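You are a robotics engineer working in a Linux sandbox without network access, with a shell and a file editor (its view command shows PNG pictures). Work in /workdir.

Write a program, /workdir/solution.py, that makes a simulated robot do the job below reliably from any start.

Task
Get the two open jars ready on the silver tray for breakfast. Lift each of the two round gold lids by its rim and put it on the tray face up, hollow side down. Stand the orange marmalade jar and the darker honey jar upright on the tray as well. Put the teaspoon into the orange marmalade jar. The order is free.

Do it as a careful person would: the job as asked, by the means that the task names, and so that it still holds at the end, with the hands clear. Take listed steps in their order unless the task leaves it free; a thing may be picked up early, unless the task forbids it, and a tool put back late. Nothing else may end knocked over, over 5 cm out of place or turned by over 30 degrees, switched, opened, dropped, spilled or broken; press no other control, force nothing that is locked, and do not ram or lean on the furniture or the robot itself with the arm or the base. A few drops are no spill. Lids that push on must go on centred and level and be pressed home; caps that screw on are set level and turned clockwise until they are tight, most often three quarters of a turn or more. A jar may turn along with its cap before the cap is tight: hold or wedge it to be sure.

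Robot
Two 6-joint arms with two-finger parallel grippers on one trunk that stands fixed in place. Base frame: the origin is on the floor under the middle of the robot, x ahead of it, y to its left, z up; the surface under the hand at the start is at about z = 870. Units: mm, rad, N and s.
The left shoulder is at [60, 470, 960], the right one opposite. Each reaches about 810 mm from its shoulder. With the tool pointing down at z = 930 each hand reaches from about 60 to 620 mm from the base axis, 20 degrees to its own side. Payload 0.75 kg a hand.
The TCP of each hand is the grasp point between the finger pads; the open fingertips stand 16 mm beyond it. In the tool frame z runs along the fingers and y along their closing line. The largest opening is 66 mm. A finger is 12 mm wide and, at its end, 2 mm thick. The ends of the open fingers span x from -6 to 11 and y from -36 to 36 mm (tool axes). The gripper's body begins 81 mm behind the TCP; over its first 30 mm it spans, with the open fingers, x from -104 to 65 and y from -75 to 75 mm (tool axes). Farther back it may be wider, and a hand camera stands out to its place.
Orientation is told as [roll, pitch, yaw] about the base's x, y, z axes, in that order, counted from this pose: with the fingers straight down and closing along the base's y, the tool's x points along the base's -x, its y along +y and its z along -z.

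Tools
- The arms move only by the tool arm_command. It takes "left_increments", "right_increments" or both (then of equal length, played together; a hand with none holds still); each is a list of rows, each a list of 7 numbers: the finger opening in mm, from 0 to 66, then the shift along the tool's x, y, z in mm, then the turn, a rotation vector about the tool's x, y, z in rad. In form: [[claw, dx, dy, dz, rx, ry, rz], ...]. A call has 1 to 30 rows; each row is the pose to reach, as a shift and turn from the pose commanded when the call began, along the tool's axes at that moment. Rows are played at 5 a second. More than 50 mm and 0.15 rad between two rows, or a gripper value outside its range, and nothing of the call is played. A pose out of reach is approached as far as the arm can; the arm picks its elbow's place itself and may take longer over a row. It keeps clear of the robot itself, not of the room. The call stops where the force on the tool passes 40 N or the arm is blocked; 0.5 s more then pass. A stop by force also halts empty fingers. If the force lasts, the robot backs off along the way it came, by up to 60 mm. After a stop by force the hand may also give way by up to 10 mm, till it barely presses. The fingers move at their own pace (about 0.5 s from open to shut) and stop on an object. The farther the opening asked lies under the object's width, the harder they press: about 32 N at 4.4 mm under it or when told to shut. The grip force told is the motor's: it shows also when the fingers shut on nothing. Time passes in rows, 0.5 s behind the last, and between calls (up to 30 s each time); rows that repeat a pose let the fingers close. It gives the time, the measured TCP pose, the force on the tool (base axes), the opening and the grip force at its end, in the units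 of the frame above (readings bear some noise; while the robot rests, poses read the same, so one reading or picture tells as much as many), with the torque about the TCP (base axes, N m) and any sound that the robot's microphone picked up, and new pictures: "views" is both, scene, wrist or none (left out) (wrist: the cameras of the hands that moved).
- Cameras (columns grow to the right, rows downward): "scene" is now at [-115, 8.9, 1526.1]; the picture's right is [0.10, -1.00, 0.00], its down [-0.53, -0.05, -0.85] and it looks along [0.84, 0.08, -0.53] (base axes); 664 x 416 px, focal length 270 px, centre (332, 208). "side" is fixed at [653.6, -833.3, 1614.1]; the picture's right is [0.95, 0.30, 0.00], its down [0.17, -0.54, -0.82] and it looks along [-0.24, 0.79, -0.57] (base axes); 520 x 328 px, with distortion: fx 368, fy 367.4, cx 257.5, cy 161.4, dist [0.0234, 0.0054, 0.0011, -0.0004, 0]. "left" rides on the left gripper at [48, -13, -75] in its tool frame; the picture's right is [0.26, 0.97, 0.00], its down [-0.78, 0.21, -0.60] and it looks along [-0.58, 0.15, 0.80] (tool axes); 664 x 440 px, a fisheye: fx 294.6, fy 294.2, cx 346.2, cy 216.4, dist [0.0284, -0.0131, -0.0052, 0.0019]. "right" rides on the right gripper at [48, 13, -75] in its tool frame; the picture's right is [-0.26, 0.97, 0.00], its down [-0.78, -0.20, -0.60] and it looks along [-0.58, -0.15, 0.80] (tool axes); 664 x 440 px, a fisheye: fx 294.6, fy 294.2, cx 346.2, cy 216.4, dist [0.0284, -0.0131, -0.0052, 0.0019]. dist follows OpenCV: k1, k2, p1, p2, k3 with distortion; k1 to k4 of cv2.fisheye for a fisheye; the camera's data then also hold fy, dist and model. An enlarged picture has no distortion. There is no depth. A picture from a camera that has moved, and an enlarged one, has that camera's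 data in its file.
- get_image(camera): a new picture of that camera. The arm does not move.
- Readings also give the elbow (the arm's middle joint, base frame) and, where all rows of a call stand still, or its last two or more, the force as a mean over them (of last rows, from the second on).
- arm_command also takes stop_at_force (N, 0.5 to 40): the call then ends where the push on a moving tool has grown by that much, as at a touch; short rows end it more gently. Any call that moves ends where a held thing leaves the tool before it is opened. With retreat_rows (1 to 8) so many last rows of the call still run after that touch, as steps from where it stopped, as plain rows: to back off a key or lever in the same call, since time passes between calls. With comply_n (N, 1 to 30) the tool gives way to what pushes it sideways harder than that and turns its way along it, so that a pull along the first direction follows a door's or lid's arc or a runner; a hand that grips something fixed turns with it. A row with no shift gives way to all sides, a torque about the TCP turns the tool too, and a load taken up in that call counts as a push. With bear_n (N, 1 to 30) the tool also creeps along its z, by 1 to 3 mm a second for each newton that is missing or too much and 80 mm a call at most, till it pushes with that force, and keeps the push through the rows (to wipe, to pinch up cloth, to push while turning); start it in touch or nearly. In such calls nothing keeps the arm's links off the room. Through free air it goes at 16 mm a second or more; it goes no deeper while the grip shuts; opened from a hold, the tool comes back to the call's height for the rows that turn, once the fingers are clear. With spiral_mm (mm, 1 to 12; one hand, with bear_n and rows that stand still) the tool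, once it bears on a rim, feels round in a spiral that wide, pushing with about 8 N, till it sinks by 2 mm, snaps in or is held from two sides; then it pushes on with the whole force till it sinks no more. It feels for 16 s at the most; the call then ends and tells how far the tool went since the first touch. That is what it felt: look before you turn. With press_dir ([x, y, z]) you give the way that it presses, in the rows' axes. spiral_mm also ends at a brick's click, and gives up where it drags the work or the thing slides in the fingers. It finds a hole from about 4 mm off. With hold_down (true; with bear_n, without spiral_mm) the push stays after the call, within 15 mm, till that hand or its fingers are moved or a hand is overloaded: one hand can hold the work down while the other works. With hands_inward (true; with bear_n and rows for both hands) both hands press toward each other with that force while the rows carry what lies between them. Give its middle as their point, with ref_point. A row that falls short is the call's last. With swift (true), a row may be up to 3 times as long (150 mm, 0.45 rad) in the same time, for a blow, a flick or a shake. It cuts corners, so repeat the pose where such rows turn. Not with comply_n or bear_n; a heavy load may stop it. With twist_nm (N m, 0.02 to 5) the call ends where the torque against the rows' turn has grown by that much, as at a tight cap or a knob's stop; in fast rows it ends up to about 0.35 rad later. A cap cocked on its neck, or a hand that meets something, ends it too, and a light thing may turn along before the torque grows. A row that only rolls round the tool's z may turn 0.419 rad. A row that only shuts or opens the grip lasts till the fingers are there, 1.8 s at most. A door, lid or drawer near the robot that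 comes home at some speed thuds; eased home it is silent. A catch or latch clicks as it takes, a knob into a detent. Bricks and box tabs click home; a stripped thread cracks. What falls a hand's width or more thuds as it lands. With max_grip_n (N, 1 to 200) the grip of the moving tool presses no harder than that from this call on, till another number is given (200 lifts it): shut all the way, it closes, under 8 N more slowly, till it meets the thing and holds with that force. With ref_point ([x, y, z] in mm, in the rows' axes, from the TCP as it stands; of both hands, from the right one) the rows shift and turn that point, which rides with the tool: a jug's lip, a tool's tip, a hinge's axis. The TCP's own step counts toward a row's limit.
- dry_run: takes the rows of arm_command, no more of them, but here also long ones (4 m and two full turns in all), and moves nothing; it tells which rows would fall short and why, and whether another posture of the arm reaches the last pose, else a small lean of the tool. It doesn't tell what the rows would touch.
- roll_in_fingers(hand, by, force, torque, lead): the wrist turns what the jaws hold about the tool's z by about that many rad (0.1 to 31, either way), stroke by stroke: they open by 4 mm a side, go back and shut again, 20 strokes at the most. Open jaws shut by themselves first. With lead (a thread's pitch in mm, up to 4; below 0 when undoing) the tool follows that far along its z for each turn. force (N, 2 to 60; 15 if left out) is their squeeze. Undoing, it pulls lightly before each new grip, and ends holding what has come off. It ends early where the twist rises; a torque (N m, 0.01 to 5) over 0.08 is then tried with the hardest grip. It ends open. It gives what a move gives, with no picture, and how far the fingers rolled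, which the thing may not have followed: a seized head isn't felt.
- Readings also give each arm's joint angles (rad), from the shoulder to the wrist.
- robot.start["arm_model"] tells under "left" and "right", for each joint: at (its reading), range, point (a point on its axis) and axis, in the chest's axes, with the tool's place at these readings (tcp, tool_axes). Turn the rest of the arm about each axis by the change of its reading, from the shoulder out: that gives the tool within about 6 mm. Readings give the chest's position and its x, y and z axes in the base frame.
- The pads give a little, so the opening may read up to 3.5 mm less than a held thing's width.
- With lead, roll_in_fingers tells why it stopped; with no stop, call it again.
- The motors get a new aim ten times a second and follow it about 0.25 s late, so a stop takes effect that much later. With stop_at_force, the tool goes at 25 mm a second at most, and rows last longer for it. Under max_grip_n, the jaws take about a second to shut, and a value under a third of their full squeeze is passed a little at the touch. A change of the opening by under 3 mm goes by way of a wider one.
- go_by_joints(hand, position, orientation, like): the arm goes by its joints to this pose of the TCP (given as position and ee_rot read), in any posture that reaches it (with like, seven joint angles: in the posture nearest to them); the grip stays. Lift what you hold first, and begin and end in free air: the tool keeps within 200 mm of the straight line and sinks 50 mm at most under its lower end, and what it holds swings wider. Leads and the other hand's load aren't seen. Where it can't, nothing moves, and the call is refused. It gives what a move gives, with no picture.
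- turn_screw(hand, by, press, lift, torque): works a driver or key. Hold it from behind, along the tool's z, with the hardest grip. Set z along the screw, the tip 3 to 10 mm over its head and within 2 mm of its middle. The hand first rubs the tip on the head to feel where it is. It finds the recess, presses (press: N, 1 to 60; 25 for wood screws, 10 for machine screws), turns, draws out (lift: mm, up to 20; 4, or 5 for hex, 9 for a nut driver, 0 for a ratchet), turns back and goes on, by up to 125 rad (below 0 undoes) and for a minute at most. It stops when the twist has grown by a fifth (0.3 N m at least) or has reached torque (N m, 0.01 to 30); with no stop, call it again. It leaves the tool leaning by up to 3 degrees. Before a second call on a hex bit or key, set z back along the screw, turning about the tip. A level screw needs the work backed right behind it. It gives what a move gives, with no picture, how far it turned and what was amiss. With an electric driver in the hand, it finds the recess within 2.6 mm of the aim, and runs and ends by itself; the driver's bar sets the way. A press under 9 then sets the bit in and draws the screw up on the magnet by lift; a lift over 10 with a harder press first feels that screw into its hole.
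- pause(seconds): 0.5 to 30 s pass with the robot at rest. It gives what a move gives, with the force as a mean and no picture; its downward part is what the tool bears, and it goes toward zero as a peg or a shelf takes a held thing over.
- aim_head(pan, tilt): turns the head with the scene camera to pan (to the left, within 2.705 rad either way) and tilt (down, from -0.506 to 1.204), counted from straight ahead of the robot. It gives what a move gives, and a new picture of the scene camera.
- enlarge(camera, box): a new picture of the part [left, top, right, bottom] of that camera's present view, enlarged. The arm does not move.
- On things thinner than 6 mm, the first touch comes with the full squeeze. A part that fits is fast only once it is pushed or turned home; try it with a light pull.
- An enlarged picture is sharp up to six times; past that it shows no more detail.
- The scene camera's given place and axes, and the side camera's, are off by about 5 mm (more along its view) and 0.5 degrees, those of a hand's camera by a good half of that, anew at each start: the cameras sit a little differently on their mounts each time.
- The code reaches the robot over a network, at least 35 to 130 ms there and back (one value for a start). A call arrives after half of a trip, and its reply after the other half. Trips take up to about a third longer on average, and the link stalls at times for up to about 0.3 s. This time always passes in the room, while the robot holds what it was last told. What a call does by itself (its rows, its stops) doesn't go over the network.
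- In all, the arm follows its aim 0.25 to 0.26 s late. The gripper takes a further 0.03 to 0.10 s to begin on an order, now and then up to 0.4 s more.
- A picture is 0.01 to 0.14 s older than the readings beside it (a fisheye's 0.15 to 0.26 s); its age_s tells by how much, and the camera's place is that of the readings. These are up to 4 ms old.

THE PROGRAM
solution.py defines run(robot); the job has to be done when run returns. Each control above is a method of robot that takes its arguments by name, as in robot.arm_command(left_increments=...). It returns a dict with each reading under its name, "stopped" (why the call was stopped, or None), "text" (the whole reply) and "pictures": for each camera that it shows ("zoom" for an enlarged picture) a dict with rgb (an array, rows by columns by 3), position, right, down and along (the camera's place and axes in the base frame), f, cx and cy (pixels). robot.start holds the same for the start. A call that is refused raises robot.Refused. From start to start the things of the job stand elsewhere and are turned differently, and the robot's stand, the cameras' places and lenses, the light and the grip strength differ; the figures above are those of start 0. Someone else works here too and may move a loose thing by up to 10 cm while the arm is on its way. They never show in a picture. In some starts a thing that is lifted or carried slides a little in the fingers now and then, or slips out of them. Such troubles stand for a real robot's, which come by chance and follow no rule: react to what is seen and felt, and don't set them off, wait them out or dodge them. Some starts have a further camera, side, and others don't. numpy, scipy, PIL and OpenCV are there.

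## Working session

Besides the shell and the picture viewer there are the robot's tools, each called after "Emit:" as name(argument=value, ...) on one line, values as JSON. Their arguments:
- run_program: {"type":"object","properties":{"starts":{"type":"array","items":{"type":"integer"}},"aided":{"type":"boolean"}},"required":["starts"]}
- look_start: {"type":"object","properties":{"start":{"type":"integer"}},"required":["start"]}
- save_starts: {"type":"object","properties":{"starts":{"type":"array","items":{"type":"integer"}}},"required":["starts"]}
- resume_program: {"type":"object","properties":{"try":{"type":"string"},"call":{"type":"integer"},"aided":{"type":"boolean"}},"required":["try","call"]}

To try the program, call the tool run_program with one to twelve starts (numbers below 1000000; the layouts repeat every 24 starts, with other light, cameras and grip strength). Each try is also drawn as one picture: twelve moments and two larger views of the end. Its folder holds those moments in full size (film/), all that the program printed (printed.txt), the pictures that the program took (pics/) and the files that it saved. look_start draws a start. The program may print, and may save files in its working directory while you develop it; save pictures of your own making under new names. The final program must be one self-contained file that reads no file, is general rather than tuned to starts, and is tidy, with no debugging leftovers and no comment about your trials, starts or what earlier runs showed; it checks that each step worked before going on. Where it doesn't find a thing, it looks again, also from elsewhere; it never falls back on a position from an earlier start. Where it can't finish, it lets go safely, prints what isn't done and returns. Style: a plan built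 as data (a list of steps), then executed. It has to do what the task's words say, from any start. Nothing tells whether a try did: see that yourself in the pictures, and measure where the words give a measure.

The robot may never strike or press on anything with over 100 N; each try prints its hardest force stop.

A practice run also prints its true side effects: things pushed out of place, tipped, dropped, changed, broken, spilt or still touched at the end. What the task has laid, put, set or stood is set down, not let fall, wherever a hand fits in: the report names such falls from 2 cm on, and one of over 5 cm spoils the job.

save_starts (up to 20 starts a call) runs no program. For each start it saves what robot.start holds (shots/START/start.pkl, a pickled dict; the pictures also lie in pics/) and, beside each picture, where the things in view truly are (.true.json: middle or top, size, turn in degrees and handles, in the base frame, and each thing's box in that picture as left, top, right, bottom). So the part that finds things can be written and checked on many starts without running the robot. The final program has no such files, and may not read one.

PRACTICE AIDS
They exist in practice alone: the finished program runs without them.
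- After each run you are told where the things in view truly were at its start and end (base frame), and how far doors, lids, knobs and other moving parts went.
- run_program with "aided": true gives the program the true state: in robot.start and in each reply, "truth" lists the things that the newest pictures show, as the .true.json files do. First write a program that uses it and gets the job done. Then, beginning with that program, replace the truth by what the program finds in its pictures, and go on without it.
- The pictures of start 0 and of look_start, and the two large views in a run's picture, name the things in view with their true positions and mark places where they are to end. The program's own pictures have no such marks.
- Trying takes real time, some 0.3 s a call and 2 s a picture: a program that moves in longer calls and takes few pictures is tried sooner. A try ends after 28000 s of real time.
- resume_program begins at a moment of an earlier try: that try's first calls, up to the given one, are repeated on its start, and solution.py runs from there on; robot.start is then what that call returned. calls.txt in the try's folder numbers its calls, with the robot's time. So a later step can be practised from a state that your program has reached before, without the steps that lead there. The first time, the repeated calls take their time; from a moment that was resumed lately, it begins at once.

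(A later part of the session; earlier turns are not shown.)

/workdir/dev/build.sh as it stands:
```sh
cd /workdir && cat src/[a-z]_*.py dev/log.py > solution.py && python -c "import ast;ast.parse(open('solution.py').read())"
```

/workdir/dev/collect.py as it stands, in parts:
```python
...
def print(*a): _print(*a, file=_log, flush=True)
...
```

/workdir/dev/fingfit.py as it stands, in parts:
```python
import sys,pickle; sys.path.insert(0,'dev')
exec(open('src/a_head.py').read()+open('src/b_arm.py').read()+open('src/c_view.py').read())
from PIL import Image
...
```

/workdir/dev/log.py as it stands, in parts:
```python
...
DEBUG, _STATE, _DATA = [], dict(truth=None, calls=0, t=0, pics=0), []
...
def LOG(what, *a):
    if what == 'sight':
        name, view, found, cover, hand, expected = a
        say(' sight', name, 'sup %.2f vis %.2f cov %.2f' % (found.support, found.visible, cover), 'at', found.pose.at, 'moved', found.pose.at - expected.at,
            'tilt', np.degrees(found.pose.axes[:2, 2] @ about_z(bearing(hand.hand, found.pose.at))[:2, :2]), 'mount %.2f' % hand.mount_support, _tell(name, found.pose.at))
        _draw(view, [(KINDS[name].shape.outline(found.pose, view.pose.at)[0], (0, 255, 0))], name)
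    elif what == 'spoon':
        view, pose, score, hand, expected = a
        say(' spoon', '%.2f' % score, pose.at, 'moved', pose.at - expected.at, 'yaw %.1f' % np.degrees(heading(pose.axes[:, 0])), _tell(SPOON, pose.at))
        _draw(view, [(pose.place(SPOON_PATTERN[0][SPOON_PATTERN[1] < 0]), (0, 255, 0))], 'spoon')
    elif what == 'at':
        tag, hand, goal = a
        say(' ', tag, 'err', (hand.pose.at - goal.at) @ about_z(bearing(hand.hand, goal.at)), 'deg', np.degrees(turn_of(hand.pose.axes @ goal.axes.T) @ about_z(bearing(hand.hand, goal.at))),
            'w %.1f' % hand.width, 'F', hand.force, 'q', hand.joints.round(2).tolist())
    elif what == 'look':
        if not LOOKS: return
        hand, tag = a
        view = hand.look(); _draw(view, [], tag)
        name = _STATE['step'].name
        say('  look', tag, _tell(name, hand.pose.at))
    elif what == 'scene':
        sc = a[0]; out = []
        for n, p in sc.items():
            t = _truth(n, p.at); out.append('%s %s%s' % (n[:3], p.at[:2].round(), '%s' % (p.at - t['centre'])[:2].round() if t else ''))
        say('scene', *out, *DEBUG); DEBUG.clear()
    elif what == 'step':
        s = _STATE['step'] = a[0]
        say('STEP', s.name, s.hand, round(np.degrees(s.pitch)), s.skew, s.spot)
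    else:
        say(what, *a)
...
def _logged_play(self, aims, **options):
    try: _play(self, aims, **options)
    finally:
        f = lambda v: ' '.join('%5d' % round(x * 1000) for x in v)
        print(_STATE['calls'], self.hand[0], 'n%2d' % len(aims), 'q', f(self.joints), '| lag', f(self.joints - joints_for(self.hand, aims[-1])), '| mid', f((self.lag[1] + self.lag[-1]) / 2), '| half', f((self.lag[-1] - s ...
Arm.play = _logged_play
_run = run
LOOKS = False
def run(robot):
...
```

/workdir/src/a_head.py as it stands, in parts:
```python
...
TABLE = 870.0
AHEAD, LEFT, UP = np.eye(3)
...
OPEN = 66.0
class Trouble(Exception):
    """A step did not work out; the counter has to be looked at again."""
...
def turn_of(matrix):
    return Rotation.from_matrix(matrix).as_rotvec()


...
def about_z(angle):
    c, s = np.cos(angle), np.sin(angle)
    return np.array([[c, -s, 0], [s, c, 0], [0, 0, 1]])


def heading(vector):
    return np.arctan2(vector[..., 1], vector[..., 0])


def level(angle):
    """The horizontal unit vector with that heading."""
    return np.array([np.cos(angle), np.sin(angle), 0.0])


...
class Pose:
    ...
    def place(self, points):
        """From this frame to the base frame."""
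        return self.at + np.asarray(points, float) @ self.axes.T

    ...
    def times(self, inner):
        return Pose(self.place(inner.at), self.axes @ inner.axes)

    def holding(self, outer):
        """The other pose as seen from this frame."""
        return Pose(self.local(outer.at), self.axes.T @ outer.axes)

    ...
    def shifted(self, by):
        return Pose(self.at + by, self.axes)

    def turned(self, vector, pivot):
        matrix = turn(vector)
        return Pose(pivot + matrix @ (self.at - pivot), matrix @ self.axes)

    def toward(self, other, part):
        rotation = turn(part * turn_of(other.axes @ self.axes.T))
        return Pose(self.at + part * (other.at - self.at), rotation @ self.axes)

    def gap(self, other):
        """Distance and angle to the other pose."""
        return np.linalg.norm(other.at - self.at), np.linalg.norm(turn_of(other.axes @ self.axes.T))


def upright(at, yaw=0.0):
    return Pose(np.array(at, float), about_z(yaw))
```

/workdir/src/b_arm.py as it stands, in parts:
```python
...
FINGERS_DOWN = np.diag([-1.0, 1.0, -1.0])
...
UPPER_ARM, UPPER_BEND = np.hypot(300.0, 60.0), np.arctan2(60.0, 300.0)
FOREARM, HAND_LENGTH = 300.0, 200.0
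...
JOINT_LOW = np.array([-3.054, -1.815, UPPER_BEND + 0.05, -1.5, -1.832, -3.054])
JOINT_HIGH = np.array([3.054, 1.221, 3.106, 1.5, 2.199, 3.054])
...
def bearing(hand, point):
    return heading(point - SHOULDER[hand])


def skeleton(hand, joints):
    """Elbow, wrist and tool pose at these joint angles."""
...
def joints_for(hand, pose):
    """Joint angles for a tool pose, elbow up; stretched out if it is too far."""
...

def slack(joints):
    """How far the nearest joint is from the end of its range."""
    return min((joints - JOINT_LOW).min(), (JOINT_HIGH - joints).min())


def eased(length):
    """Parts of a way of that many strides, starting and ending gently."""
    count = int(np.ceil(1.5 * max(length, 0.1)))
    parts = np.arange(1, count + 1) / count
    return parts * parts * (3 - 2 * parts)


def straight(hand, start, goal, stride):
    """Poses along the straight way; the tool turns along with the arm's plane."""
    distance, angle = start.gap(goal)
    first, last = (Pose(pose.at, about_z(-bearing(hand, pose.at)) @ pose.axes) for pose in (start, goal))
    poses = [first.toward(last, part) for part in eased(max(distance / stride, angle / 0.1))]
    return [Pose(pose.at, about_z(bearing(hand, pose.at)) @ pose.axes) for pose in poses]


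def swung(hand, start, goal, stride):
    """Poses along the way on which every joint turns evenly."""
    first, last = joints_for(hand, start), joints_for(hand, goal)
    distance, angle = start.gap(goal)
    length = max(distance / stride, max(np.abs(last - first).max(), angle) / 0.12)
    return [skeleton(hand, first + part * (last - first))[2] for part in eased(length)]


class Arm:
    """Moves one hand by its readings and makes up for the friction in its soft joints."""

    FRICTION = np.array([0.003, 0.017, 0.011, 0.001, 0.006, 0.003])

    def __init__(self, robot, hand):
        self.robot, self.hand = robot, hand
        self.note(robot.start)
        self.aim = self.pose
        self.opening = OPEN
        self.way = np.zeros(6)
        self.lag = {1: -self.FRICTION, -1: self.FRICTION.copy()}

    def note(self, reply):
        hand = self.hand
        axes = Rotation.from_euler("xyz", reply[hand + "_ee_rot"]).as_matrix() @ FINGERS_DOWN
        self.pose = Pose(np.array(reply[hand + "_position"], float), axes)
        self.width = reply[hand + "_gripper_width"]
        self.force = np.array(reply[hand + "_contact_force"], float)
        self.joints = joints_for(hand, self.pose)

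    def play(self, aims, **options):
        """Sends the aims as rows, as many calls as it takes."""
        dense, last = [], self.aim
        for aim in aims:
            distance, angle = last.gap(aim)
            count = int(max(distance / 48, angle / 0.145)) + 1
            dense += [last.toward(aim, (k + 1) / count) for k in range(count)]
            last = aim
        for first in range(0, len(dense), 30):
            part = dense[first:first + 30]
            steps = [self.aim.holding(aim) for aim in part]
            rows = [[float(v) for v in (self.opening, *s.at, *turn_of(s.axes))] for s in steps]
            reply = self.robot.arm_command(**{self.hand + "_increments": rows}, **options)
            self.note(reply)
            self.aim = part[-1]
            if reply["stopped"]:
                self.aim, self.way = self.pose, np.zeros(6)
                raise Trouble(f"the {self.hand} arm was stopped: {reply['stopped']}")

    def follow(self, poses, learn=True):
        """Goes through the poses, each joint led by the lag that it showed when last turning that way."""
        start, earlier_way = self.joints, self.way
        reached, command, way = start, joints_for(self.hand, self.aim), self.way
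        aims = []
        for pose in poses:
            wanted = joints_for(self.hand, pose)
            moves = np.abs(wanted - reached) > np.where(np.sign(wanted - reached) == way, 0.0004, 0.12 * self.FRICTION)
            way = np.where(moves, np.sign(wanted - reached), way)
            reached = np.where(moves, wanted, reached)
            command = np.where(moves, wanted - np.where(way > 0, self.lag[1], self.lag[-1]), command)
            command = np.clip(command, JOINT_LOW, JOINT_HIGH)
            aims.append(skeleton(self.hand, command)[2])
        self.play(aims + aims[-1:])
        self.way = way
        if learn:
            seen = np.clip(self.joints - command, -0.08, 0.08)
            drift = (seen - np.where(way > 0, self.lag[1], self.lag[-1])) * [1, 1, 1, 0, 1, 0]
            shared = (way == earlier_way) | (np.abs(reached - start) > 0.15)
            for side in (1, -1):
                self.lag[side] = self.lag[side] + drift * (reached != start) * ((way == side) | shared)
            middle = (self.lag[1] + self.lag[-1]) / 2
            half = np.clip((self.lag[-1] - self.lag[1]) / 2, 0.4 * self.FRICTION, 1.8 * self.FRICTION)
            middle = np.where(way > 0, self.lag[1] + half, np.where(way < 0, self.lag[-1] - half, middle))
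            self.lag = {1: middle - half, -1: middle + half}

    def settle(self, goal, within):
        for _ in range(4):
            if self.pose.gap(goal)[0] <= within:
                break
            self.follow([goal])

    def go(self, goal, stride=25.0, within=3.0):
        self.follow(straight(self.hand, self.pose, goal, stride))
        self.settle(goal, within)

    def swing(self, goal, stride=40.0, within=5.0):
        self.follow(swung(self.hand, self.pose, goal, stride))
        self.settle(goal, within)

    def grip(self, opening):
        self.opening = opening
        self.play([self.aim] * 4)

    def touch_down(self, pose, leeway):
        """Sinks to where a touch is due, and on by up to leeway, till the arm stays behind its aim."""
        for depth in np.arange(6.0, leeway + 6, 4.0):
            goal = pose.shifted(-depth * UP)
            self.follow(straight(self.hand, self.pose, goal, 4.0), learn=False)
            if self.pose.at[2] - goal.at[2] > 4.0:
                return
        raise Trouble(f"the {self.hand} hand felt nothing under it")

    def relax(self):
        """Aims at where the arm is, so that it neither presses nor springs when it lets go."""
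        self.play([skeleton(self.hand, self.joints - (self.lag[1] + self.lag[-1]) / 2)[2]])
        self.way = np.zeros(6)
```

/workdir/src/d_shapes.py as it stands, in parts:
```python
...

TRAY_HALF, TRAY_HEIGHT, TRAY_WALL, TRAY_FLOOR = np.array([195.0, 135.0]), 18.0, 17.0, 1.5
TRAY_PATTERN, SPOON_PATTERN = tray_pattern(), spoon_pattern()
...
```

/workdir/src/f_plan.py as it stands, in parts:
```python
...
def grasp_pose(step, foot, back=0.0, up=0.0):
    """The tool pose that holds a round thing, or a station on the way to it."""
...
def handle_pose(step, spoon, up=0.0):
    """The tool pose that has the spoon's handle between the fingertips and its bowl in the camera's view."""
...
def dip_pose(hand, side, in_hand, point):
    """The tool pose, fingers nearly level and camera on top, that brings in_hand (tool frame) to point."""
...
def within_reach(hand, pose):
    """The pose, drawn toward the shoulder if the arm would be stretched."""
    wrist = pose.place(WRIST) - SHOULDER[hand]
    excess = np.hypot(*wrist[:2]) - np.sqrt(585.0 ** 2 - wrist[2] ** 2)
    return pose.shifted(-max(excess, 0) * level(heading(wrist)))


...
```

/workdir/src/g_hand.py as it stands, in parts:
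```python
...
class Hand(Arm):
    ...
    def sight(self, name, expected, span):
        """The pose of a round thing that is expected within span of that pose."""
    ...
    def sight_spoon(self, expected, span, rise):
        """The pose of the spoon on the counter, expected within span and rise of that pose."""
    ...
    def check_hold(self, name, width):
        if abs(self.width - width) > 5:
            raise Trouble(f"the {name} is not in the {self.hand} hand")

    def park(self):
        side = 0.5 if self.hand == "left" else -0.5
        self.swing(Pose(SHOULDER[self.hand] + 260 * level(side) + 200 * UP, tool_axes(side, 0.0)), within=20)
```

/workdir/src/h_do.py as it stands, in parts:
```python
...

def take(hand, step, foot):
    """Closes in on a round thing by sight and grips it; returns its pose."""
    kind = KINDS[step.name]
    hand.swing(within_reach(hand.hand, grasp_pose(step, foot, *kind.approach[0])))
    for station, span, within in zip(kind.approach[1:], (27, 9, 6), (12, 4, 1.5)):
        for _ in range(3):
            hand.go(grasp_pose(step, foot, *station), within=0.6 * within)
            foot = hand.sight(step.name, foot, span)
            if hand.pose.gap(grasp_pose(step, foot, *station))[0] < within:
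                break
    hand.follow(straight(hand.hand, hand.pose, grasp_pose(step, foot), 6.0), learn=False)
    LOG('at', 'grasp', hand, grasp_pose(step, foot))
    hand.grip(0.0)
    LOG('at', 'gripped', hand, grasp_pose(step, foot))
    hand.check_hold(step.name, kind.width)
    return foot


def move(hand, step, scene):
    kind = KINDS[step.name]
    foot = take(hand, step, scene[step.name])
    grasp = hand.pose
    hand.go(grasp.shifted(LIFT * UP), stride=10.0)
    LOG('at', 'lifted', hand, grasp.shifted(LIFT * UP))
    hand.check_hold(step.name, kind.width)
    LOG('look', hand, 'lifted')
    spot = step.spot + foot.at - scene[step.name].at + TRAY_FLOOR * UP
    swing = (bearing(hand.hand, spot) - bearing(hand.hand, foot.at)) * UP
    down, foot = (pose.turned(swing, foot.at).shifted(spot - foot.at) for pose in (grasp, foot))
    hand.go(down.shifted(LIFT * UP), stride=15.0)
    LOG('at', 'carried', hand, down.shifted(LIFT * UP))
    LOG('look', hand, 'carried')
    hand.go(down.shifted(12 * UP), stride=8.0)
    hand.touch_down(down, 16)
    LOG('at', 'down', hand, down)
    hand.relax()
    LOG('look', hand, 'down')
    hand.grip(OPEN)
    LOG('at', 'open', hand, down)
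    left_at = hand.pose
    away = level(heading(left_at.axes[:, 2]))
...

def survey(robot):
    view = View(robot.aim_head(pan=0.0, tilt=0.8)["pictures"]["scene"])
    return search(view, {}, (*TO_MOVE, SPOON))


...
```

```bash
cd /workdir && python - <<'E'
s=open('src/b_arm.py').read()
head=s[:s.index('class Arm:')]
head=head.replace('''def slack(joints):
    """How far the nearest joint is from the end of its range."""
    return min((joints - JOINT_LOW).min(), (JOINT_HIGH - joints).min())


''','''def lag(joints, way, load):
    """How far weight and friction keep the soft joints from their command; load counts in jars."""
    upper, fore = UPPER_ARM * np.sin(joints[1] + UPPER_BEND), FOREARM * np.sin(joints[1] + joints[2])
    tool = HAND_LENGTH * np.sin(joints[1] + joints[2] + joints[4])
    own = np.array([0, upper + 0.6 * fore + 0.2 * tool, fore + 0.33 * tool, 0, tool, 0]) * 1e-6
    borne = np.array([0, upper + fore + tool, fore + tool, 0, tool, 0]) * 1e-6 * load
    sag = own * [0, 68, 21, 0, 18, 0] + borne * [0, 23, 16, 0, 60, 0]
    friction = [0.0028, 0.0075, 0.003, 0, 0.004, 0.0015] + own * [0, 31, 10, 0, 0, 0] + borne * [0, 8, 3, 0, 0, 0]
    return sag - way * friction


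def raised(hand, pose, height):
    """The pose that the elbow alone reaches at that height over this one."""
    joints = joints_for(hand, pose)
    slant = joints[1] + joints[2]
    outward = FOREARM * (np.sqrt(1 - (np.cos(slant) + height / FOREARM) ** 2) - np.sin(slant))
    return pose.shifted(height * UP + outward * level(joints[0]))


''')
s=head+'''class Arm:
    """Moves one hand by its readings and makes up for the lag of its joints."""

    LEAST_TURN = np.array([0.001, 0.002, 0.002, 0.0, 0.004, 0.003])

    def __init__(self, robot, hand):
        self.robot, self.hand = robot, hand
        self.note(robot.start)
        self.aim = self.pose
        self.opening, self.load = OPEN, 0.0

    def note(self, reply):
        hand = self.hand
        axes = Rotation.from_euler("xyz", reply[hand + "_ee_rot"]).as_matrix() @ FINGERS_DOWN
        self.pose = Pose(np.array(reply[hand + "_position"], float), axes)
        self.width = reply[hand + "_gripper_width"]
        self.joints = joints_for(hand, self.pose)

    def play(self, aims):
        """Sends the aims as rows, as many calls as it takes."""
        dense, last = [], self.aim
        for aim in aims:
            distance, angle = last.gap(aim)
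            count = int(max(distance / 48, angle / 0.145)) + 1
            dense += [last.toward(aim, (k + 1) / count) for k in range(count)]
            last = aim
        for first in range(0, len(dense), 30):
            part = dense[first:first + 30]
            steps = [self.aim.holding(aim) for aim in part]
            rows = [[float(v) for v in (self.opening, *s.at, *turn_of(s.axes))] for s in steps]
            self.end_move(self.robot.arm_command(**{self.hand + "_increments": rows}), part[-1])

    def end_move(self, reply, aim):
        self.note(reply)
        self.aim = self.pose if reply["stopped"] else aim
        if reply["stopped"]:
            raise Trouble(f"the {self.hand} arm was stopped: {reply['stopped']}")

    def follow(self, poses):
        """Goes through the poses, each joint led by its lag."""
        reached, way, aims = self.joints, np.zeros(6), []
        for pose in poses:
            wanted = joints_for(self.hand, pose)
            moves = (np.abs(wanted - reached) > self.LEAST_TURN) | (np.sign(wanted - reached) == way)
            way = np.where(moves, np.sign(wanted - reached), way)
            reached = np.where(moves, wanted, reached)
            aims.append(skeleton(self.hand, np.clip(reached - lag(reached, way, self.load), JOINT_LOW, JOINT_HIGH))[2])
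        self.play(aims + aims[-1:])

    def go(self, goal, stride=25.0):
        self.follow(straight(self.hand, self.pose, goal, stride))

    def swing(self, goal, stride=40.0):
        self.follow(swung(self.hand, self.pose, goal, stride))

    def lift(self, goal, stride):
        """Goes to the goal's height and orientation, with a load by the elbow alone: the shoulder is weak."""
        start = Pose(self.pose.at, goal.axes)
        heights = eased(abs(goal.at[2] - start.at[2]) / stride) * (goal.at[2] - start.at[2])
        self.follow([raised(self.hand, start, height) for height in heights])

    def grip(self, opening):
        self.opening = opening
        self.play([self.aim] * 4)

    def touch_down(self, pose, leeway, sink):
        """Sinks to where a touch is due, and on by up to leeway, till the arm stays behind its aim."""
        for depth in np.arange(3.0, leeway + 3, 4.0):
            goal = pose.shifted(-depth * UP)
            sink(goal, 4.0)
            if self.pose.at[2] - goal.at[2] > 2.5:
                return
        raise Trouble(f"the {self.hand} hand felt nothing under it")

    def relax(self):
        """Aims at where the arm is, so that it neither presses nor springs when it lets go."""
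        self.follow([self.pose])

    def park(self):
        """Goes out of the head's view, to a pose that is commanded outright."""
        joints = np.array([0.5 if self.hand == "left" else -0.5, -0.28, 1.53, 0, 1.89, 0])
        aim = skeleton(self.hand, joints)[2]
        if self.pose.gap(aim)[0] > 60:
            self.swing(aim)
        orientation = Rotation.from_matrix(aim.axes @ FINGERS_DOWN).as_euler("xyz")
        self.end_move(self.robot.go_by_joints(hand=self.hand, position=aim.at.tolist(), orientation=orientation.tolist(),
                                              like=[-0.5, -0.28, 0, 1.53, 0, 1.89, 0]), aim)


'''
open('src/b_arm.py','w').write(s)

s=open('src/g_hand.py').read()
s=s[:s.index('    def park(self):')]+'\n'
open('src/g_hand.py','w').write(s)

s=open('src/d_shapes.py').read().replace('18.0, 17.0, 1.5','18.0, 17.0, 4.0'); open('src/d_shapes.py','w').write(s)

s=open('src/h_do.py').read()
a=s.index('def take'); b=s.index('def survey')
s=s[:a]+'''def take(hand, step, foot):
    """Closes in on a round thing by sight and grips it; returns its pose."""
    kind = KINDS[step.name]
    hand.swing(within_reach(hand.hand, grasp_pose(step, foot, *kind.approach[0])))
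    for station, span, within in zip(kind.approach[1:], (27, 9, 6), (14, 5, 3)):
        for _ in range(3):
            hand.go(grasp_pose(step, foot, *station))
            LOG('at', 'station', hand, grasp_pose(step, foot, *station))
            foot = hand.sight(step.name, foot, span)
            if hand.pose.gap(grasp_pose(step, foot, *station))[0] < within:
                break
    hand.go(grasp_pose(step, foot), 6.0)
    LOG('at', 'grasp', hand, grasp_pose(step, foot))
    hand.relax()
    hand.grip(0.0)
    LOG('at', 'gripped', hand, grasp_pose(step, foot))
    hand.check_hold(step.name, kind.width)
    return foot


def move(hand, step, scene):
    kind = KINDS[step.name]
    foot = take(hand, step, scene[step.name])
    grasp = Pose(hand.pose.at, grasp_pose(step, foot).axes)
    rise = hand.lift if kind.glass else hand.go
    hand.load = float(kind.glass)
    rise(grasp.shifted(LIFT * UP), 10.0)
    LOG('at', 'lifted', hand, grasp.shifted(LIFT * UP))
    hand.check_hold(step.name, kind.width)
    LOG('look', hand, 'lifted')
    spot = step.spot + foot.at - scene[step.name].at + TRAY_FLOOR * UP
    swing = (bearing(hand.hand, spot) - bearing(hand.hand, foot.at)) * UP
    down, foot = (pose.turned(swing, foot.at).shifted(spot - foot.at) for pose in (grasp, foot))
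    over = raised(hand.hand, down, LIFT - TRAY_FLOOR) if kind.glass else down.shifted((LIFT - TRAY_FLOOR) * UP)
    hand.go(over, 15.0)
    LOG('at', 'carried', hand, over)
    LOG('look', hand, 'carried')
    rise(down.shifted(9 * UP), 8.0)
    LOG('at', 'lowered', hand, down.shifted(9 * UP))
    hand.load = 0.0
    hand.touch_down(down, 16, rise)
    LOG('at', 'down', hand, down)
    hand.relax()
    LOG('look', hand, 'down')
    hand.grip(OPEN)
    LOG('at', 'open', hand, down)
    left_at = Pose(hand.pose.at, down.axes)
    away = level(heading(left_at.axes[:, 2]))
    stations = [within_reach(hand.hand, left_at.shifted(up * UP - back * away)) for back, up in kind.approach[::-1]]
    hand.go(stations[0], 8.0)
    LOG('at', 'back', hand, stations[0])
    hand.go(stations[2])
    LOG('look', hand, 'left')
    hand.go(stations[3])


def dip(hand, step, scene):
    spoon = scene[SPOON]
    hand.swing(handle_pose(step, spoon, 190))
    for up, span in ((90, 27), (30, 9)):
        hand.go(handle_pose(step, spoon, up))
        spoon = hand.sight_spoon(spoon, span, 12 if up > 50 else 6)
    hand.opening = 26.0
    hand.go(handle_pose(step, spoon, 14), 10.0)
    LOG('at', 'spoon over', hand, handle_pose(step, spoon))
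    LOG('look', hand, 'spoon over')
    hand.touch_down(handle_pose(step, spoon, 8), 28, hand.go)
    LOG('at', 'spoon down', hand, handle_pose(step, spoon))
    LOG('look', hand, 'spoon down')
    grasp = Pose(hand.pose.at, handle_pose(step, spoon).axes)
    hand.grip(0.0)
    LOG('at', 'spoon gripped', hand, handle_pose(step, spoon))
    LOG('look', hand, 'spoon gripped')
    hand.go(grasp.shifted(30 * UP), 8.0)
    LOG('at', 'spoon lifted', hand, handle_pose(step, spoon))
    LOG('look', hand, 'spoon lifted')
    hand.check_hold(SPOON, 8.0)
    lying = upright(grasp.place(FINGERTIPS), heading(-grasp.axes[:, 0])).times(upright(-HANDLE))
    held = grasp.holding(lying)
    side = np.sign(hand.joints[5])
    jar = scene[MARMALADE_JAR]
    tip = held.place((70, 0, 11))
    hand.go(within_reach(hand.hand, grasp.shifted(190 * UP)))
    hand.swing(dip_pose(hand.hand, side, tip, np.r_[grasp.at[:2], TABLE + 170]))
    LOG('look', hand, 'spoon turned')
    hand.go(dip_pose(hand.hand, side, tip, jar.place(140 * UP)))
    LOG('at', 'over jar', hand, dip_pose(hand.hand, side, tip, jar.place(140 * UP)))
    jar = hand.sight(MARMALADE_JAR, jar, 27)
    hand.go(dip_pose(hand.hand, side, tip, jar.place(120 * UP)))
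    jar = hand.sight(MARMALADE_JAR, jar, 9)
    hand.go(dip_pose(hand.hand, side, held.place((43, 0, 9)), jar.place(103 * UP)), 8.0)
    LOG('look', hand, 'spoon in mouth')
    bottom = dip_pose(hand.hand, side, held.place((20, 0, 9)), jar.place((JAR_FLOOR + 50) * UP))
    hand.go(bottom.shifted(15 * UP), 8.0)
    LOG('at', 'nearly down', hand, bottom.shifted(15 * UP))
    hand.touch_down(bottom, 10, hand.go)
    LOG('at', 'spoon in', hand, bottom)
    LOG('look', hand, 'spoon in')
    hand.relax()
    hand.grip(40.0)
    LOG('look', hand, 'spoon free')
    hand.go(hand.pose.shifted(-50 * hand.pose.axes[:, 2] + 20 * UP), 10.0)
    hand.opening = OPEN
    hand.go(hand.pose.shifted(120 * UP))


'''+s[b:]
open('src/h_do.py','w').write(s)

s=open('dev/log.py').read()
s=s.replace("'F', hand.force,","'F', np.array(_STATE['reply'][hand.hand + '_contact_force']) @ about_z(bearing(hand.hand, goal.at)),")
a=s.index("        print(_STATE['calls'], self.hand[0]"); b=s.index("Arm.play = _logged_play")
s=s[:a]+"""        print(_STATE['calls'], self.hand[0], 'n%2d' % len(aims), 'q', f(self.joints), '| lag', f(self.joints - joints_for(self.hand, aims[-1])), '| z %.1f' % self.pose.at[2], 'F', np.array(_STATE['reply'][self.hand + '_contact_force']) @ about_z(self.joints[0]), file=_joints, flush=True)
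"""+s[b:]
s=s.replace("LOOKS = False","LOOKS = True")
open('dev/log.py','w').write(s)
E
sh dev/build.sh
```

```text
(no output)
```

Emit:
run_program(starts=[0], aided=true)

```text
start 0: the program ran to its end; ended at 209 s after 129 calls; force stops 0; side effects: teaspoon is still touched; picture: runs/015_start0/film.png
truly, at the start (base frame, mm): lid middle [470.0, 356.0, 877.0], turned -180.0 degrees; baking tray middle [560.0, 96.0, 879.0], turned -90.0 degrees; lid middle [470.0, -164.0, 877.0], turned -180.0 degrees; honey jar middle [660.0, -283.0, 918.0], turned -17.0 degrees; orange marmalade jar middle [702.0, 359.0, 921.0], turned 30.0 degrees; teaspoon middle [361.0, 286.0, 877.0], turned -111.0 degrees; hob power key middle [399.0, -775.0, 874.0], slid to -0.0 (shut 0.0, open 2.0)
truly, at the end (base frame, mm): lid middle [539.0, 168.0, 881.0], turned 167.0 degrees; baking tray middle [560.0, 96.0, 879.0], turned -90.0 degrees; lid middle [526.0, 15.0, 881.0], turned -171.0 degrees; honey jar middle [602.0, -16.0, 922.0], turned 1.0 degrees; orange marmalade jar middle [596.0, 86.0, 925.0], turned 6.0 degrees; teaspoon middle [620.0, 105.0, 1092.0], turned -127.0 degrees; red cup middle [850.0, 146.0, 940.0], turned -180.0 degrees; hob power key middle [399.0, -775.0, 874.0], slid to -0.0 (shut 0.0, open 2.0); hob minus key middle [399.0, -815.0, 874.0], slid to -0.0 (shut 0.0, open 2.0); hob plus key middle [399.0, -855.0, 874.0], slid to -0.0 (shut 0.0, open 2.0); hob one zone key middle [399.0, -915.0, 874.0], slid to -0.0 (shut 0.0, open 2.0)
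truly, parts that move: hob power key slides from 0 (shut) to 2 (open) mm: -0 at the start, -0 to -0 on the way, -0 at the end; hob minus key slides from 0 (shut) to 2 (open) mm: -0 at the start, -0 to -0 on the way, -0 at the end; hob plus key slides from 0 (shut) to 2 (open) mm: -0 at the start, -0 to -0 on the way, -0 at the end; hob one zone key slides from 0 (shut) to 2 (open) mm: -0 at the start, -0 to -0 on the way, -0 at the end; island upper wide drawer slides from 0 (shut) to 430 (open) mm: 0 at the start, 0 to 0 on the way, 0 at the end
^^^^^^^^^^^^^^^
  File "solution.py", line 1058, in dip
    jar = hand.sight(MARMALADE_JAR, jar, 27)
  File "solution.py", line 948, in sight
    raise Trouble(f"the {self.hand} hand does not see the {name} where it was")
<run_path>.Trouble: the left hand does not see the marmalade jar where it was
```

```bash
cd /workdir && d=$(ls -d runs/* | tail -1); cut -c1-220 $d/log.txt; tail -22 $d/joints.txt
```

```text
  5     9 scene cup [862. 152.] mar [712. 365.][10.  6.] hon [ 658. -279.][-2.  4.] fir [473. 360.][3. 4.] sec [ 469. -161.][-1.  3.] tra [556.  98.][-4.  2.] tea [364. 290.][4. 4.] 0.94 /0.77 0.62 /0.82 0.49 /0.95 0.94 
  5     9 STEP second lid right 35 0.0 [524.  18. 870.]
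  7    21   station err [-0.2 -0.2 -0.7] deg [ 0.1 -0.2 -0.2] w 66.4 F [-8.3 -1.1  1.8] q [0.65, 0.09, 1.93, 0.0, 0.51, 0.0]
  8    21  sight second lid sup 1.00 vis 1.00 cov 0.94 at [ 471.4 -167.3  867.2] moved [ 2.2 -6.4 -2.8] tilt [ 0.7 -0.2] mount 1.00 true [470.0, -164.0] foot [870.0, 884.0] tilt 0 yaw -180.0
  9    23   station err [-0.9 -0.4 -1.9] deg [-0.2  0.1  0.2] w 66.4 F [-14.6   0.7   1.4] q [0.63, 0.22, 1.91, -0.0, 0.42, -0.0]
 10    23  sight second lid sup 0.95 vis 1.00 cov 0.99 at [ 472.  -167.6  867.5] moved [ 0.6 -0.3  0.3] tilt [ 1.2 -0.5] mount 1.00 true [470.0, -164.0] foot [870.0, 884.0] tilt 0 yaw -180.0
 11    24   station err [-1.3  0.6 -1.6] deg [-0.  0. -0.] w 66.4 F [-14.1  -0.2   1.4] q [0.63, 0.26, 1.9, 0.0, 0.39, 0.02]
 12    24  sight second lid sup 0.93 vis 1.00 cov 1.00 at [ 472.6 -167.7  868.2] moved [ 0.6 -0.1  0.6] tilt [ 1.  -0.5] mount 1.00 true [470.0, -164.0] foot [870.0, 884.0] tilt 0 yaw -180.0
 13    26   grasp err [-0.6 -0.4  0.9] deg [-0.  -0.1 -0.3] w 66.4 F [-15.3  -0.1   3.5] q [0.63, 0.31, 1.88, 0.0, 0.36, 0.02]
 15    28   gripped err [ 0.  -0.6  1. ] deg [-0.  -0.2 -0.2] w 58.2 F [7.8 0.3 0.7] q [0.63, 0.31, 1.88, 0.0, 0.35, 0.02]
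 16    30   lifted err [-1.1 -0.1 -1.2] deg [ 0.   0.3 -0.2] w 58.2 F [-1.2  0.2 -9.8] q [0.63, 0.25, 1.83, 0.0, 0.47, 0.02]
 17    30   look lifted true [470.0, -165.0] foot [905.0, 919.0] tilt 1 yaw 180.0
 18    35   carried err [-0.4 -0.2 -0. ] deg [-0.1  0.1  0.1] w 58.2 F [-29.   -0.3  -3.9] q [0.8, 0.79, 0.91, 0.0, 0.85, 0.01]
 19    35   look carried true [525.0, 14.0] foot [905.0, 919.0] tilt 0 yaw -171.0
 20    37   lowered err [-0.3 -0.2  0.9] deg [-0.1 -0.   0.1] w 58.2 F [ 7.8 -0.   5.5] q [0.8, 0.81, 0.95, -0.0, 0.79, 0.01]
 21    38   down err [0.4 0.3 1. ] deg [-0.1 -0.5  0.1] w 58.2 F [-3.3  1.   6.7] q [0.8, 0.81, 0.98, -0.0, 0.75, 0.01]
 23    39   look down true [525.0, 14.0] foot [874.0, 888.0] tilt 0 yaw -171.0
 24    41   open err [-0.1 -0.2  0.6] deg [-0.  -0.4  0. ] w 65.9 F [-11.4   0.8  -3.3] q [0.8, 0.81, 0.98, -0.0, 0.75, 0.01]
 25    43   back err [-1.7 -0.4 -0.7] deg [0.  0.4 0.1] w 65.9 F [ 5.3  1.  -6.1] q [0.8, 0.77, 1.0, -0.0, 0.79, 0.01]
 27    44   look left true [526.0, 15.0] foot [874.0, 888.0] tilt 0 yaw -170.0
 30    53 STEP honey jar right 65 0.0 [604. -14. 870.]
 32    60   station err [-1.3 -0.2 -1.1] deg [-0.1  0.2 -0.2] w 65.9 F [-13.3   0.   -0.3] q [0.31, 0.07, 2.03, 0.0, -0.08, 0.0]
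 33    60  sight honey jar sup 0.79 vis 0.66 cov 0.37 at [ 659.8 -293.7  866. ] moved [  1.4 -14.3  -4. ] tilt [-0.5  0.6] mount 1.00 true [660.0, -283.0] foot [870.0, 966.0] tilt 0 yaw -17.0
 34    62   station err [-0.6 -0.3 -1.4] deg [-0.1  0.2  0.2] w 65.9 F [-14.1   0.7   2.1] q [0.29, 0.25, 1.91, -0.0, -0.16, -0.02]
 35    62  sight honey jar sup 0.65 vis 0.68 cov 0.31 at [ 662.9 -290.9  865.7] moved [ 3.1  2.8 -0.3] tilt [-1.4  0.4] mount 1.00 true [660.0, -283.0] foot [870.0, 966.0] tilt 0 yaw -17.0
 36    63   station err [ 0.2  0.  -0.9] deg [ 0.  -0.1 -0.1] w 65.9 F [-11.9  -1.5   2.8] q [0.29, 0.34, 1.83, 0.0, -0.19, -0.01]
 37    63  sight honey jar sup 0.80 vis 0.65 cov 0.19 at [ 661.6 -291.2  867. ] moved [-1.3 -0.3  1.4] tilt [0.9 0.5] mount 1.00 true [660.0, -283.0] foot [870.0, 966.0] tilt 0 yaw -17.0
 38    64   station err [ 0.5  0.6 -1.1] deg [0.1 0.2 0. ] w 65.9 F [-3.5  0.8 -9.2] q [0.29, 0.34, 1.79, 0.0, -0.1, -0.01]
 39    64  sight honey jar sup 0.77 vis 0.68 cov 0.30 at [ 660.6 -290.   866.7] moved [-1.   1.2 -0.4] tilt [1.  0.3] mount 1.00 true [660.0, -283.0] foot [870.0, 966.0] tilt 0 yaw -17.0
 40    67   grasp err [-1.1 -0.6 -0.7] deg [-0.2  0.3  0.2] w 65.9 F [-17.9   0.3  -0.3] q [0.29, 0.46, 1.66, -0.0, -0.09, -0.01]
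 42    70   gripped err [-0.4 -0.6  0.7] deg [-0.1 -0.   0.2] w 56.7 F [ 8.6  0.  -0.5] q [0.29, 0.46, 1.66, -0.0, -0.09, -0.01]
 43    72   lifted err [18.9 -0.7  0.3] deg [ 0.1 -0.1 -0.1] w 53.3 F [-12.6   0.4 -10.9] q [0.29, 0.46, 1.52, -0.0, 0.04, -0.0]
 44    72   look lifted true [677.0, -280.0] foot [902.0, 999.0] tilt 1 yaw -17.0
 45    78   carried err [ 0.6  0.7 -1.4] deg [ 0.   0.1 -0.1] w 52.1 F [-28.1  -2.3  -7. ] q [0.69, 0.7, 1.1, 0.0, 0.22, -0.0]
 46    78   look carried true [609.0, -12.0] foot [897.0, 993.0] tilt 0 yaw 1.0
 47    80   lowered err [5.4 0.9 4. ] deg [ 0.1 -0.4 -0.1] w 52.1 F [ 7.9  0.4 -3.6] q [0.69, 0.7, 1.17, 0.0, 0.15, -0.0]
 48    82   down err [2.5 1.3 7.1] deg [-0.2 -1.5  0.1] w 52.1 F [24.3 -0.9  4.8] q [0.69, 0.69, 1.21, 0.0, 0.09, -0.01]
 50    83   look down true [602.0, -16.0] foot [874.0, 970.0] tilt 0 yaw 1.0
 51    84   open err [2.4 1.7 7.2] deg [-0.4 -1.4  0.2] w 66.3 F [ 9.2 -0.6 -0.2] q [0.69, 0.69, 1.21, 0.0, 0.09, -0.01]
 52    87   back err [ 0.1 -1.3  2. ] deg [ 0.2 -0.7 -0.4] w 66.3 F [23.7  0.4 -1.2] q [0.69, 0.56, 1.38, 0.01, 0.08, 0.0]
 54    89   look left true [602.0, -16.0] foot [874.0, 970.0] tilt 0 yaw 1.0
 57    96 STEP first lid left 25 0.0 [540. 178. 870.]
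 59   102   station err [ 1.  -0.5 -0.9] deg [-0.2  0.1  0.1] w 65.8 F [-12.    0.9  -1.2] q [-0.26, -0.09, 2.08, 0.0, 0.72, -0.0]
 60   102  sight first lid sup 0.98 vis 1.00 cov 0.98 at [465.7 358.5 867.2] moved [-7.8 -1.9 -2.8] tilt [ 1.9 -1.8] mount 0.00 true [470.0, 356.0] foot [870.0, 884.0] tilt 0 yaw -180.0
 61   104   station err [-0.1  0.5 -1.2] deg [0.1 0.2 0.1] w 65.8 F [-1.3  0.4  4.6] q [-0.27, 0.03, 2.09, -0.0, 0.62, 0.07]
 62   104  sight first lid sup 0.93 vis 1.00 cov 0.97 at [467.  357.4 865.8] moved [ 1.3 -1.  -1.5] tilt [ 2.6 -2.4] mount 0.93 true [470.0, 356.0] foot [870.0, 884.0] tilt 0 yaw -180.0
 63   105   station err [-0.4 -0.  -0.4] deg [ 0.  -0.1 -0.1] w 65.8 F [-12.5   0.6   1.4] q [-0.27, 0.09, 2.08, 0.0, 0.59, 0.1]
 64   105  sight first lid sup 0.92 vis 1.00 cov 0.98 at [468.1 356.4 866.9] moved [ 1.1 -1.   1.1] tilt [ 2.6 -2.3] mount 0.97 true [470.0, 356.0] foot [870.0, 884.0] tilt 0 yaw -180.0
 65   107   grasp err [-0.3 -0.6 -0.2] deg [-0.1 -0.1 -0. ] w 65.8 F [-10.8   0.5   2.4] q [-0.27, 0.14, 2.06, 0.0, 0.54, 0.09]
 67   109   gripped err [-0.7 -1.  -0.4] deg [-0.2 -0.  -0.1] w 60.0 F [ 2.2 -1.9  0.1] q [-0.27, 0.14, 2.06, 0.0, 0.55, 0.09]
 68   111   lifted err [-0.7 -0.8 -1.6] deg [-0.   0.3 -0. ] w 60.0 F [ 0.4  1.5 -9.3] q [-0.28, 0.08, 2.01, -0.0, 0.67, 0.09]
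 69   111   look lifted true [469.0, 354.0] foot [905.0, 919.0] tilt 0 yaw 180.0
 70   116   carried err [-0.2  0.7 -0.1] deg [-0.   0.1  0.2] w 59.1 F [-18.    0.3  -1.3] q [-0.56, 0.48, 1.39, -0.0, 0.88, 0.09]
 71   116   look carried true [537.0, 169.0] foot [906.0, 921.0] tilt 1 yaw 167.0
 72   118   lowered err [0.2 0.6 0.8] deg [-0.1 -0.1  0.2] w 59.1 F [3.  1.1 5.5] q [-0.56, 0.51, 1.43, -0.0, 0.81, 0.09]
 74   121   down err [ 2.6  0.3 -1.3] deg [ 0.2 -0.9  0. ] w 59.1 F [-12.    0.1   6.5] q [-0.56, 0.53, 1.45, -0.0, 0.77, 0.1]
 76   122   look down true [539.0, 168.0] foot [874.0, 888.0] tilt 0 yaw 167.0
 77   124   open err [ 2.6  0.4 -0.2] deg [ 0.2 -0.7 -0.1] w 66.3 F [-10.4  -0.9  -3.9] q [-0.56, 0.53, 1.44, -0.0, 0.77, 0.1]
 78   125   back err [ 0.3 -0.2 -0.1] deg [ 0.1  0.  -0.1] w 66.3 F [ 8.3  0.6 -6.7] q [-0.56, 0.49, 1.44, -0.0, 0.82, 0.1]
 80   127   look left true [539.0, 168.0] foot [874.0, 888.0] tilt 0 yaw 167.0
 83   134 STEP marmalade jar left 45 0.0 [604.  98. 870.]
 85   140   station err [-0.2  0.8  0.7] deg [-0.1 -0.   0. ] w 66.3 F [-14.8  -1.7  -2.6] q [-0.16, 0.21, 1.59, 0.0, 0.56, -0.0]
 86   140  sight marmalade jar sup 0.91 vis 0.85 cov 0.79 at [696.1 359.  859.4] moved [-15.6  -6.  -10.6] tilt [ 1.8 -2.3] mount 0.97 true [702.0, 359.0] foot [870.0, 973.0] tilt 0 yaw 30.0
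 87   141   station err [0.6 1.1 1.1] deg [-0.1 -0.3 -0. ] w 66.3 F [18.9  0.2  1.2] q [-0.18, 0.2, 1.63, 0.0, 0.55, 0.06]
 88   141  sight marmalade jar sup 0.83 vis 1.00 cov 0.79 at [696.5 358.6 859.3] moved [ 0.4 -0.5 -0.2] tilt [ 0.9 -2.5] mount 0.97 true [702.0, 359.0] foot [870.0, 973.0] tilt 0 yaw 30.0
 89   143   station err [-0.1 -0.3  1.1] deg [ 0.  -0.1 -0.1] w 66.3 F [-15.7   1.    0.1] q [-0.18, 0.36, 1.5, 0.0, 0.51, 0.06]
 90   143  sight marmalade jar sup 0.78 vis 0.91 cov 0.78 at [698.8 357.6 861.3] moved [ 2.3 -0.9  2. ] tilt [ 1.2 -2.4] mount 0.97 true [702.0, 359.0] foot [870.0, 973.0] tilt 0 yaw 30.0
 91   145   station err [-0.5  0.5  0.1] deg [ 0.2 -0.  -0. ] w 66.3 F [-19.2  -0.1  -3.6] q [-0.18, 0.45, 1.39, -0.0, 0.54, 0.06]
 92   145  sight marmalade jar sup 0.66 vis 0.84 cov 0.78 at [700.2 358.1 862.2] moved [1.4 0.4 0.8] tilt [ 1.5 -2.4] mount 0.97 true [702.0, 359.0] foot [870.0, 973.0] tilt 0 yaw 30.0
 93   148   grasp err [-1.1  0.7  0.5] deg [-0.1 -0.1 -0.1] w 66.3 F [-21.4  -0.6  -1.9] q [-0.18, 0.59, 1.21, 0.0, 0.58, 0.06]
 95   150   gripped err [-1.1  0.6  0.8] deg [-0.1 -0.1 -0.3] w 59.1 F [ 7.1 -0.2  1.3] q [-0.18, 0.59, 1.21, 0.01, 0.58, 0.06]
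 96   152   lifted err [ 6.7 -0.7  0.5] deg [ 0.1 -0.3 -0.3] w 53.5 F [-11.4  -0.1 -13. ] q [-0.18, 0.59, 1.09, 0.0, 0.7, 0.06]
 97   152   look lifted true [708.0, 357.0] foot [900.0, 1003.0] tilt 0 yaw 31.0
 98   159   carried err [ 0.4  0.6 -0.5] deg [-0.2 -0.1  0.2] w 53.5 F [-25.8   0.9  -9. ] q [-0.62, 0.6, 1.07, 0.0, 0.71, 0.06]
 99   159   look carried true [596.0, 85.0] foot [899.0, 1002.0] tilt 1 yaw 6.0
100   161   lowered err [2.8 0.8 2.9] deg [ 0.  -0.3  0.2] w 53.5 F [13.8  0.5 -0.6] q [-0.62, 0.6, 1.14, -0.0, 0.64, 0.06]
101   163   down err [3.8 0.7 6. ] deg [ 0.1 -1.4 -0. ] w 53.3 F [15.1 -1.  12. ] q [-0.62, 0.6, 1.17, -0.0, 0.59, 0.06]
103   164   look down true [596.0, 86.0] foot [874.0, 977.0] tilt 0 yaw 6.0
104   165   open err [3.6 0.3 7.4] deg [ 0.2 -1.2 -0. ] w 66.1 F [ 0.5 -0.7 -0.7] q [-0.62, 0.6, 1.16, -0.0, 0.6, 0.06]
105   168   back err [-0.   0.3 -0.2] deg [ 0.3 -0.2  0.1] w 66.1 F [23.1  0.2  1.6] q [-0.62, 0.47, 1.31, -0.0, 0.6, 0.06]
107   169   look left true [596.0, 86.0] foot [874.0, 977.0] tilt 0 yaw 6.0
110   176 STEP teaspoon left 8 0.0 None
114   186  spoon 0.77 [354.5 294.5 864. ] moved [-10.   5.  -6.] yaw -114.0 true [361.0, 286.0] foot [870.0, 884.0] tilt 0 yaw -111.0
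116   188  spoon 0.64 [354.5 286.5 862. ] moved [ 0. -8. -2.] yaw -113.2 true [361.0, 286.0] foot [870.0, 884.0] tilt 0 yaw -111.0
117   190   spoon over err [ 0.1  0.  14.3] deg [ 0.4 -0.1 -0.4] w 26.1 F [1.9 1.2 6.7] q [-0.33, 0.1, 2.03, 0.16, 1.0, 1.58]
118   190   look spoon over true [361.0, 286.0] foot [870.0, 884.0] tilt 0 yaw -111.0
119   192   spoon down err [0.9 1.  8.6] deg [-0.  -0.3  0.1] w 26.6 F [ 2.8  0.7 15.6] q [-0.32, 0.12, 2.04, 0.17, 0.98, 1.57]
120   192   look spoon down true [361.0, 286.0] foot [870.0, 884.0] tilt 0 yaw -111.0
121   193   spoon gripped err [0.4 0.9 8.1] deg [-0.  -0.3  0.3] w 8.2 F [-1.7  0.4 13.4] q [-0.32, 0.11, 2.05, 0.17, 0.98, 1.57]
122   193   look spoon gripped true [361.0, 286.0] foot [869.0, 886.0] tilt 3 yaw -110.0
123   195   spoon lifted err [ 0.6  1.1 37. ] deg [0.1 0.1 0.2] w 8.2 F [-0.4 -0.2 -9.4] q [-0.33, 0.07, 1.99, 0.17, 1.08, 1.56]
124   195   look spoon lifted true [360.0, 286.0] foot [898.0, 915.0] tilt 4 yaw -110.0
127   204   look spoon turned true [389.0, 342.0] foot [1048.0, 1191.0] tilt 87 yaw -116.0
128   209   over jar err [0.1 0.8 0.6] deg [ 0.2 -0.   0.1] w 8.2 F [-20.1   1.2  -5.9] q [-0.57, 0.41, 1.28, -0.0, 0.13, 2.97]
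129   209  sight marmalade jar sup 0.33 vis 0.81 cov 0.29 at [593.6  94.6 869.9] moved [-10.4  -3.4  -0.1] tilt [1.5 1.1] mount 1.00 true [596.0, 86.0] foot [874.0, 977.0] tilt 0 yaw 6.0
129   209 Traceback (most recent call last):
  File "solution.py", line 1172, in run
    try: _run(_Spy(robot))
         ~~~~^^^^^^^^^^^^^
  File "solution.py", line 1092, in run
    (dip if step.name == SPOON else move)(hand, step, scene)
    ~~~~~~~~~~~~~~~~~~~~~~~~~~~~~~~~~~~~~^^^^^^^^^^^^^^^^^^^
  File "solution.py", line 1058, in dip
    jar = hand.sight(MARMALADE_JAR, jar, 27)
  File "solution.py", line 948, in sight
    raise Trouble(f"the {self.hand} hand does not see the {name} where it was")
<run_path>.Trouble: the left hand does not see the marmalade jar where it was

94 l n 2 q  -177   591  1210     4   581    59 | lag     0    28     9    -1     1    -2 | z 962.6 F [14.4 -0.7  1.3]
95 l n 4 q  -176   591  1207     8   583    62 | lag     1    28     7     3     3     2 | z 963.2 F [ 7.1 -0.3  1.3]
96 l n 7 q  -178   591  1085     4   700    64 | lag     3    44    23     3     1     2 | z 999.7 F [-11.4  -0.1 -13. ]
98 l n30 q  -622   603  1065     2   712    57 | lag     4    20    21     1     5    -2 | z 998.7 F [-25.8   0.9  -9. ]
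100 l n 6 q  -623   602  1137    -1   639    60 | lag    -1    42     3    -3    15    -3 | z 979.1 F [13.8  0.5 -0.6]
101 l n 7 q  -623   601  1166     0   590    63 | lag     0     5   -13    -2    -1     4 | z 973.2 F [15.1 -1.  12. ]
102 l n 2 q  -623   601  1162    -1   602    64 | lag    -1    29     2    -1    14     0 | z 973.6 F [ 5.8 -1.1 -0.2]
104 l n 4 q  -624   601  1160    -1   601    63 | lag    -1    29     1    -1    13     0 | z 974.6 F [ 0.5 -0.7 -0.7]
105 l n 9 q  -624   472  1311    -5   596    65 | lag     0    45     6    -6    -2     2 | z 992.4 F [23.1  0.3  1.6]
106 l n 6 q  -620   220  1558     3   607    63 | lag    -1    44     0     2    -3     3 | z 1032.9 F [17.8  0.3  0.1]
108 l n 6 q  -623    27  1606     2   753    64 | lag     2    37    -3     0     3     1 | z 1094.3 F [14.3  0.1  2.1]
109 l n19 q   501  -279  1533     4  1891    -2 | lag    -1    23    15     4    -3    -1 | z 1158.4 F [ 1.5 -0.7 -7.4]
112 l n32 q  -310   -38  1570   219  1599  1463 | lag     3     3     0    -6     3     2 | z 1075.5 F [1.4 0.6 6.1]
113 l n 7 q  -311     6  1853   185  1277  1500 | lag    -1     6    -7    -2     6    -2 | z 976.5 F [1.4 0.5 5.8]
115 l n 6 q  -304    72  2008   168  1069  1603 | lag    -1     3    -4    -2     6     0 | z 910.6 F [ 0.9 -0.   6.5]
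117 l n 5 q  -332   104  2034   158  1005  1577 | lag    -1     0     0    -8     4     8 | z 892.6 F [2.  1.  6.7]
119 l n 5 q  -325   115  2042   166   982  1574 | lag     0    -5    -5     1    11     2 | z 886.9 F [ 2.8  0.4 15.6]
121 l n 4 q  -325   115  2046   165   979  1570 | lag     0    -6    -2     1     8    -2 | z 886.4 F [-1.6  0.5 13.4]
123 l n 7 q  -326    69  1994   169  1083  1564 | lag    -1    33    14    -2    -8    -1 | z 915.3 F [-0.4 -0.1 -9.4]
125 l n11 q  -328   -52  1586   222  1602  1503 | lag    -2    28    20    -3    -8     1 | z 1075.7 F [ 0.8 -0.8 -8.5]
126 l n25 q  -353  -680  2330   -10   172  2972 | lag    -4    18     1   -10    11     0 | z 1157.8 F [9.6 0.9 6.3]
128 l n22 q  -568   406  1277    -2   131  2973 | lag     3     7    13    -2     0     1 | z 1130.0 F [-20.1   1.2  -5.9]
```

```bash
cd /workdir && cat > dev/sh.py <<'E'
import sys,glob,numpy as np
from PIL import Image
run=sys.argv[1]; run=run if '/' in run else sorted(glob.glob('/workdir/runs/'+run+'*'))[-1]
cols=int(sys.argv[2]); K=float(sys.argv[3])
ims=[Image.open('%s/v%03d.jpg'%(run,int(a))) for a in sys.argv[4:]]
w,h=int(664*K),int(440*K)
W=Image.new('RGB',(w*cols,h*((len(ims)+cols-1)//cols)))
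for k,i in enumerate(ims):
    f=min(w/i.width,h/i.height); W.paste(i.resize((int(i.width*f),int(i.height*f)),Image.LANCZOS),(w*(k%cols),h*(k//cols)))
W.save('/workdir/dev/m.png')
E
python dev/sh.py 015 2 1 114 116 120 124 127 129
```

```text
(no output)
```

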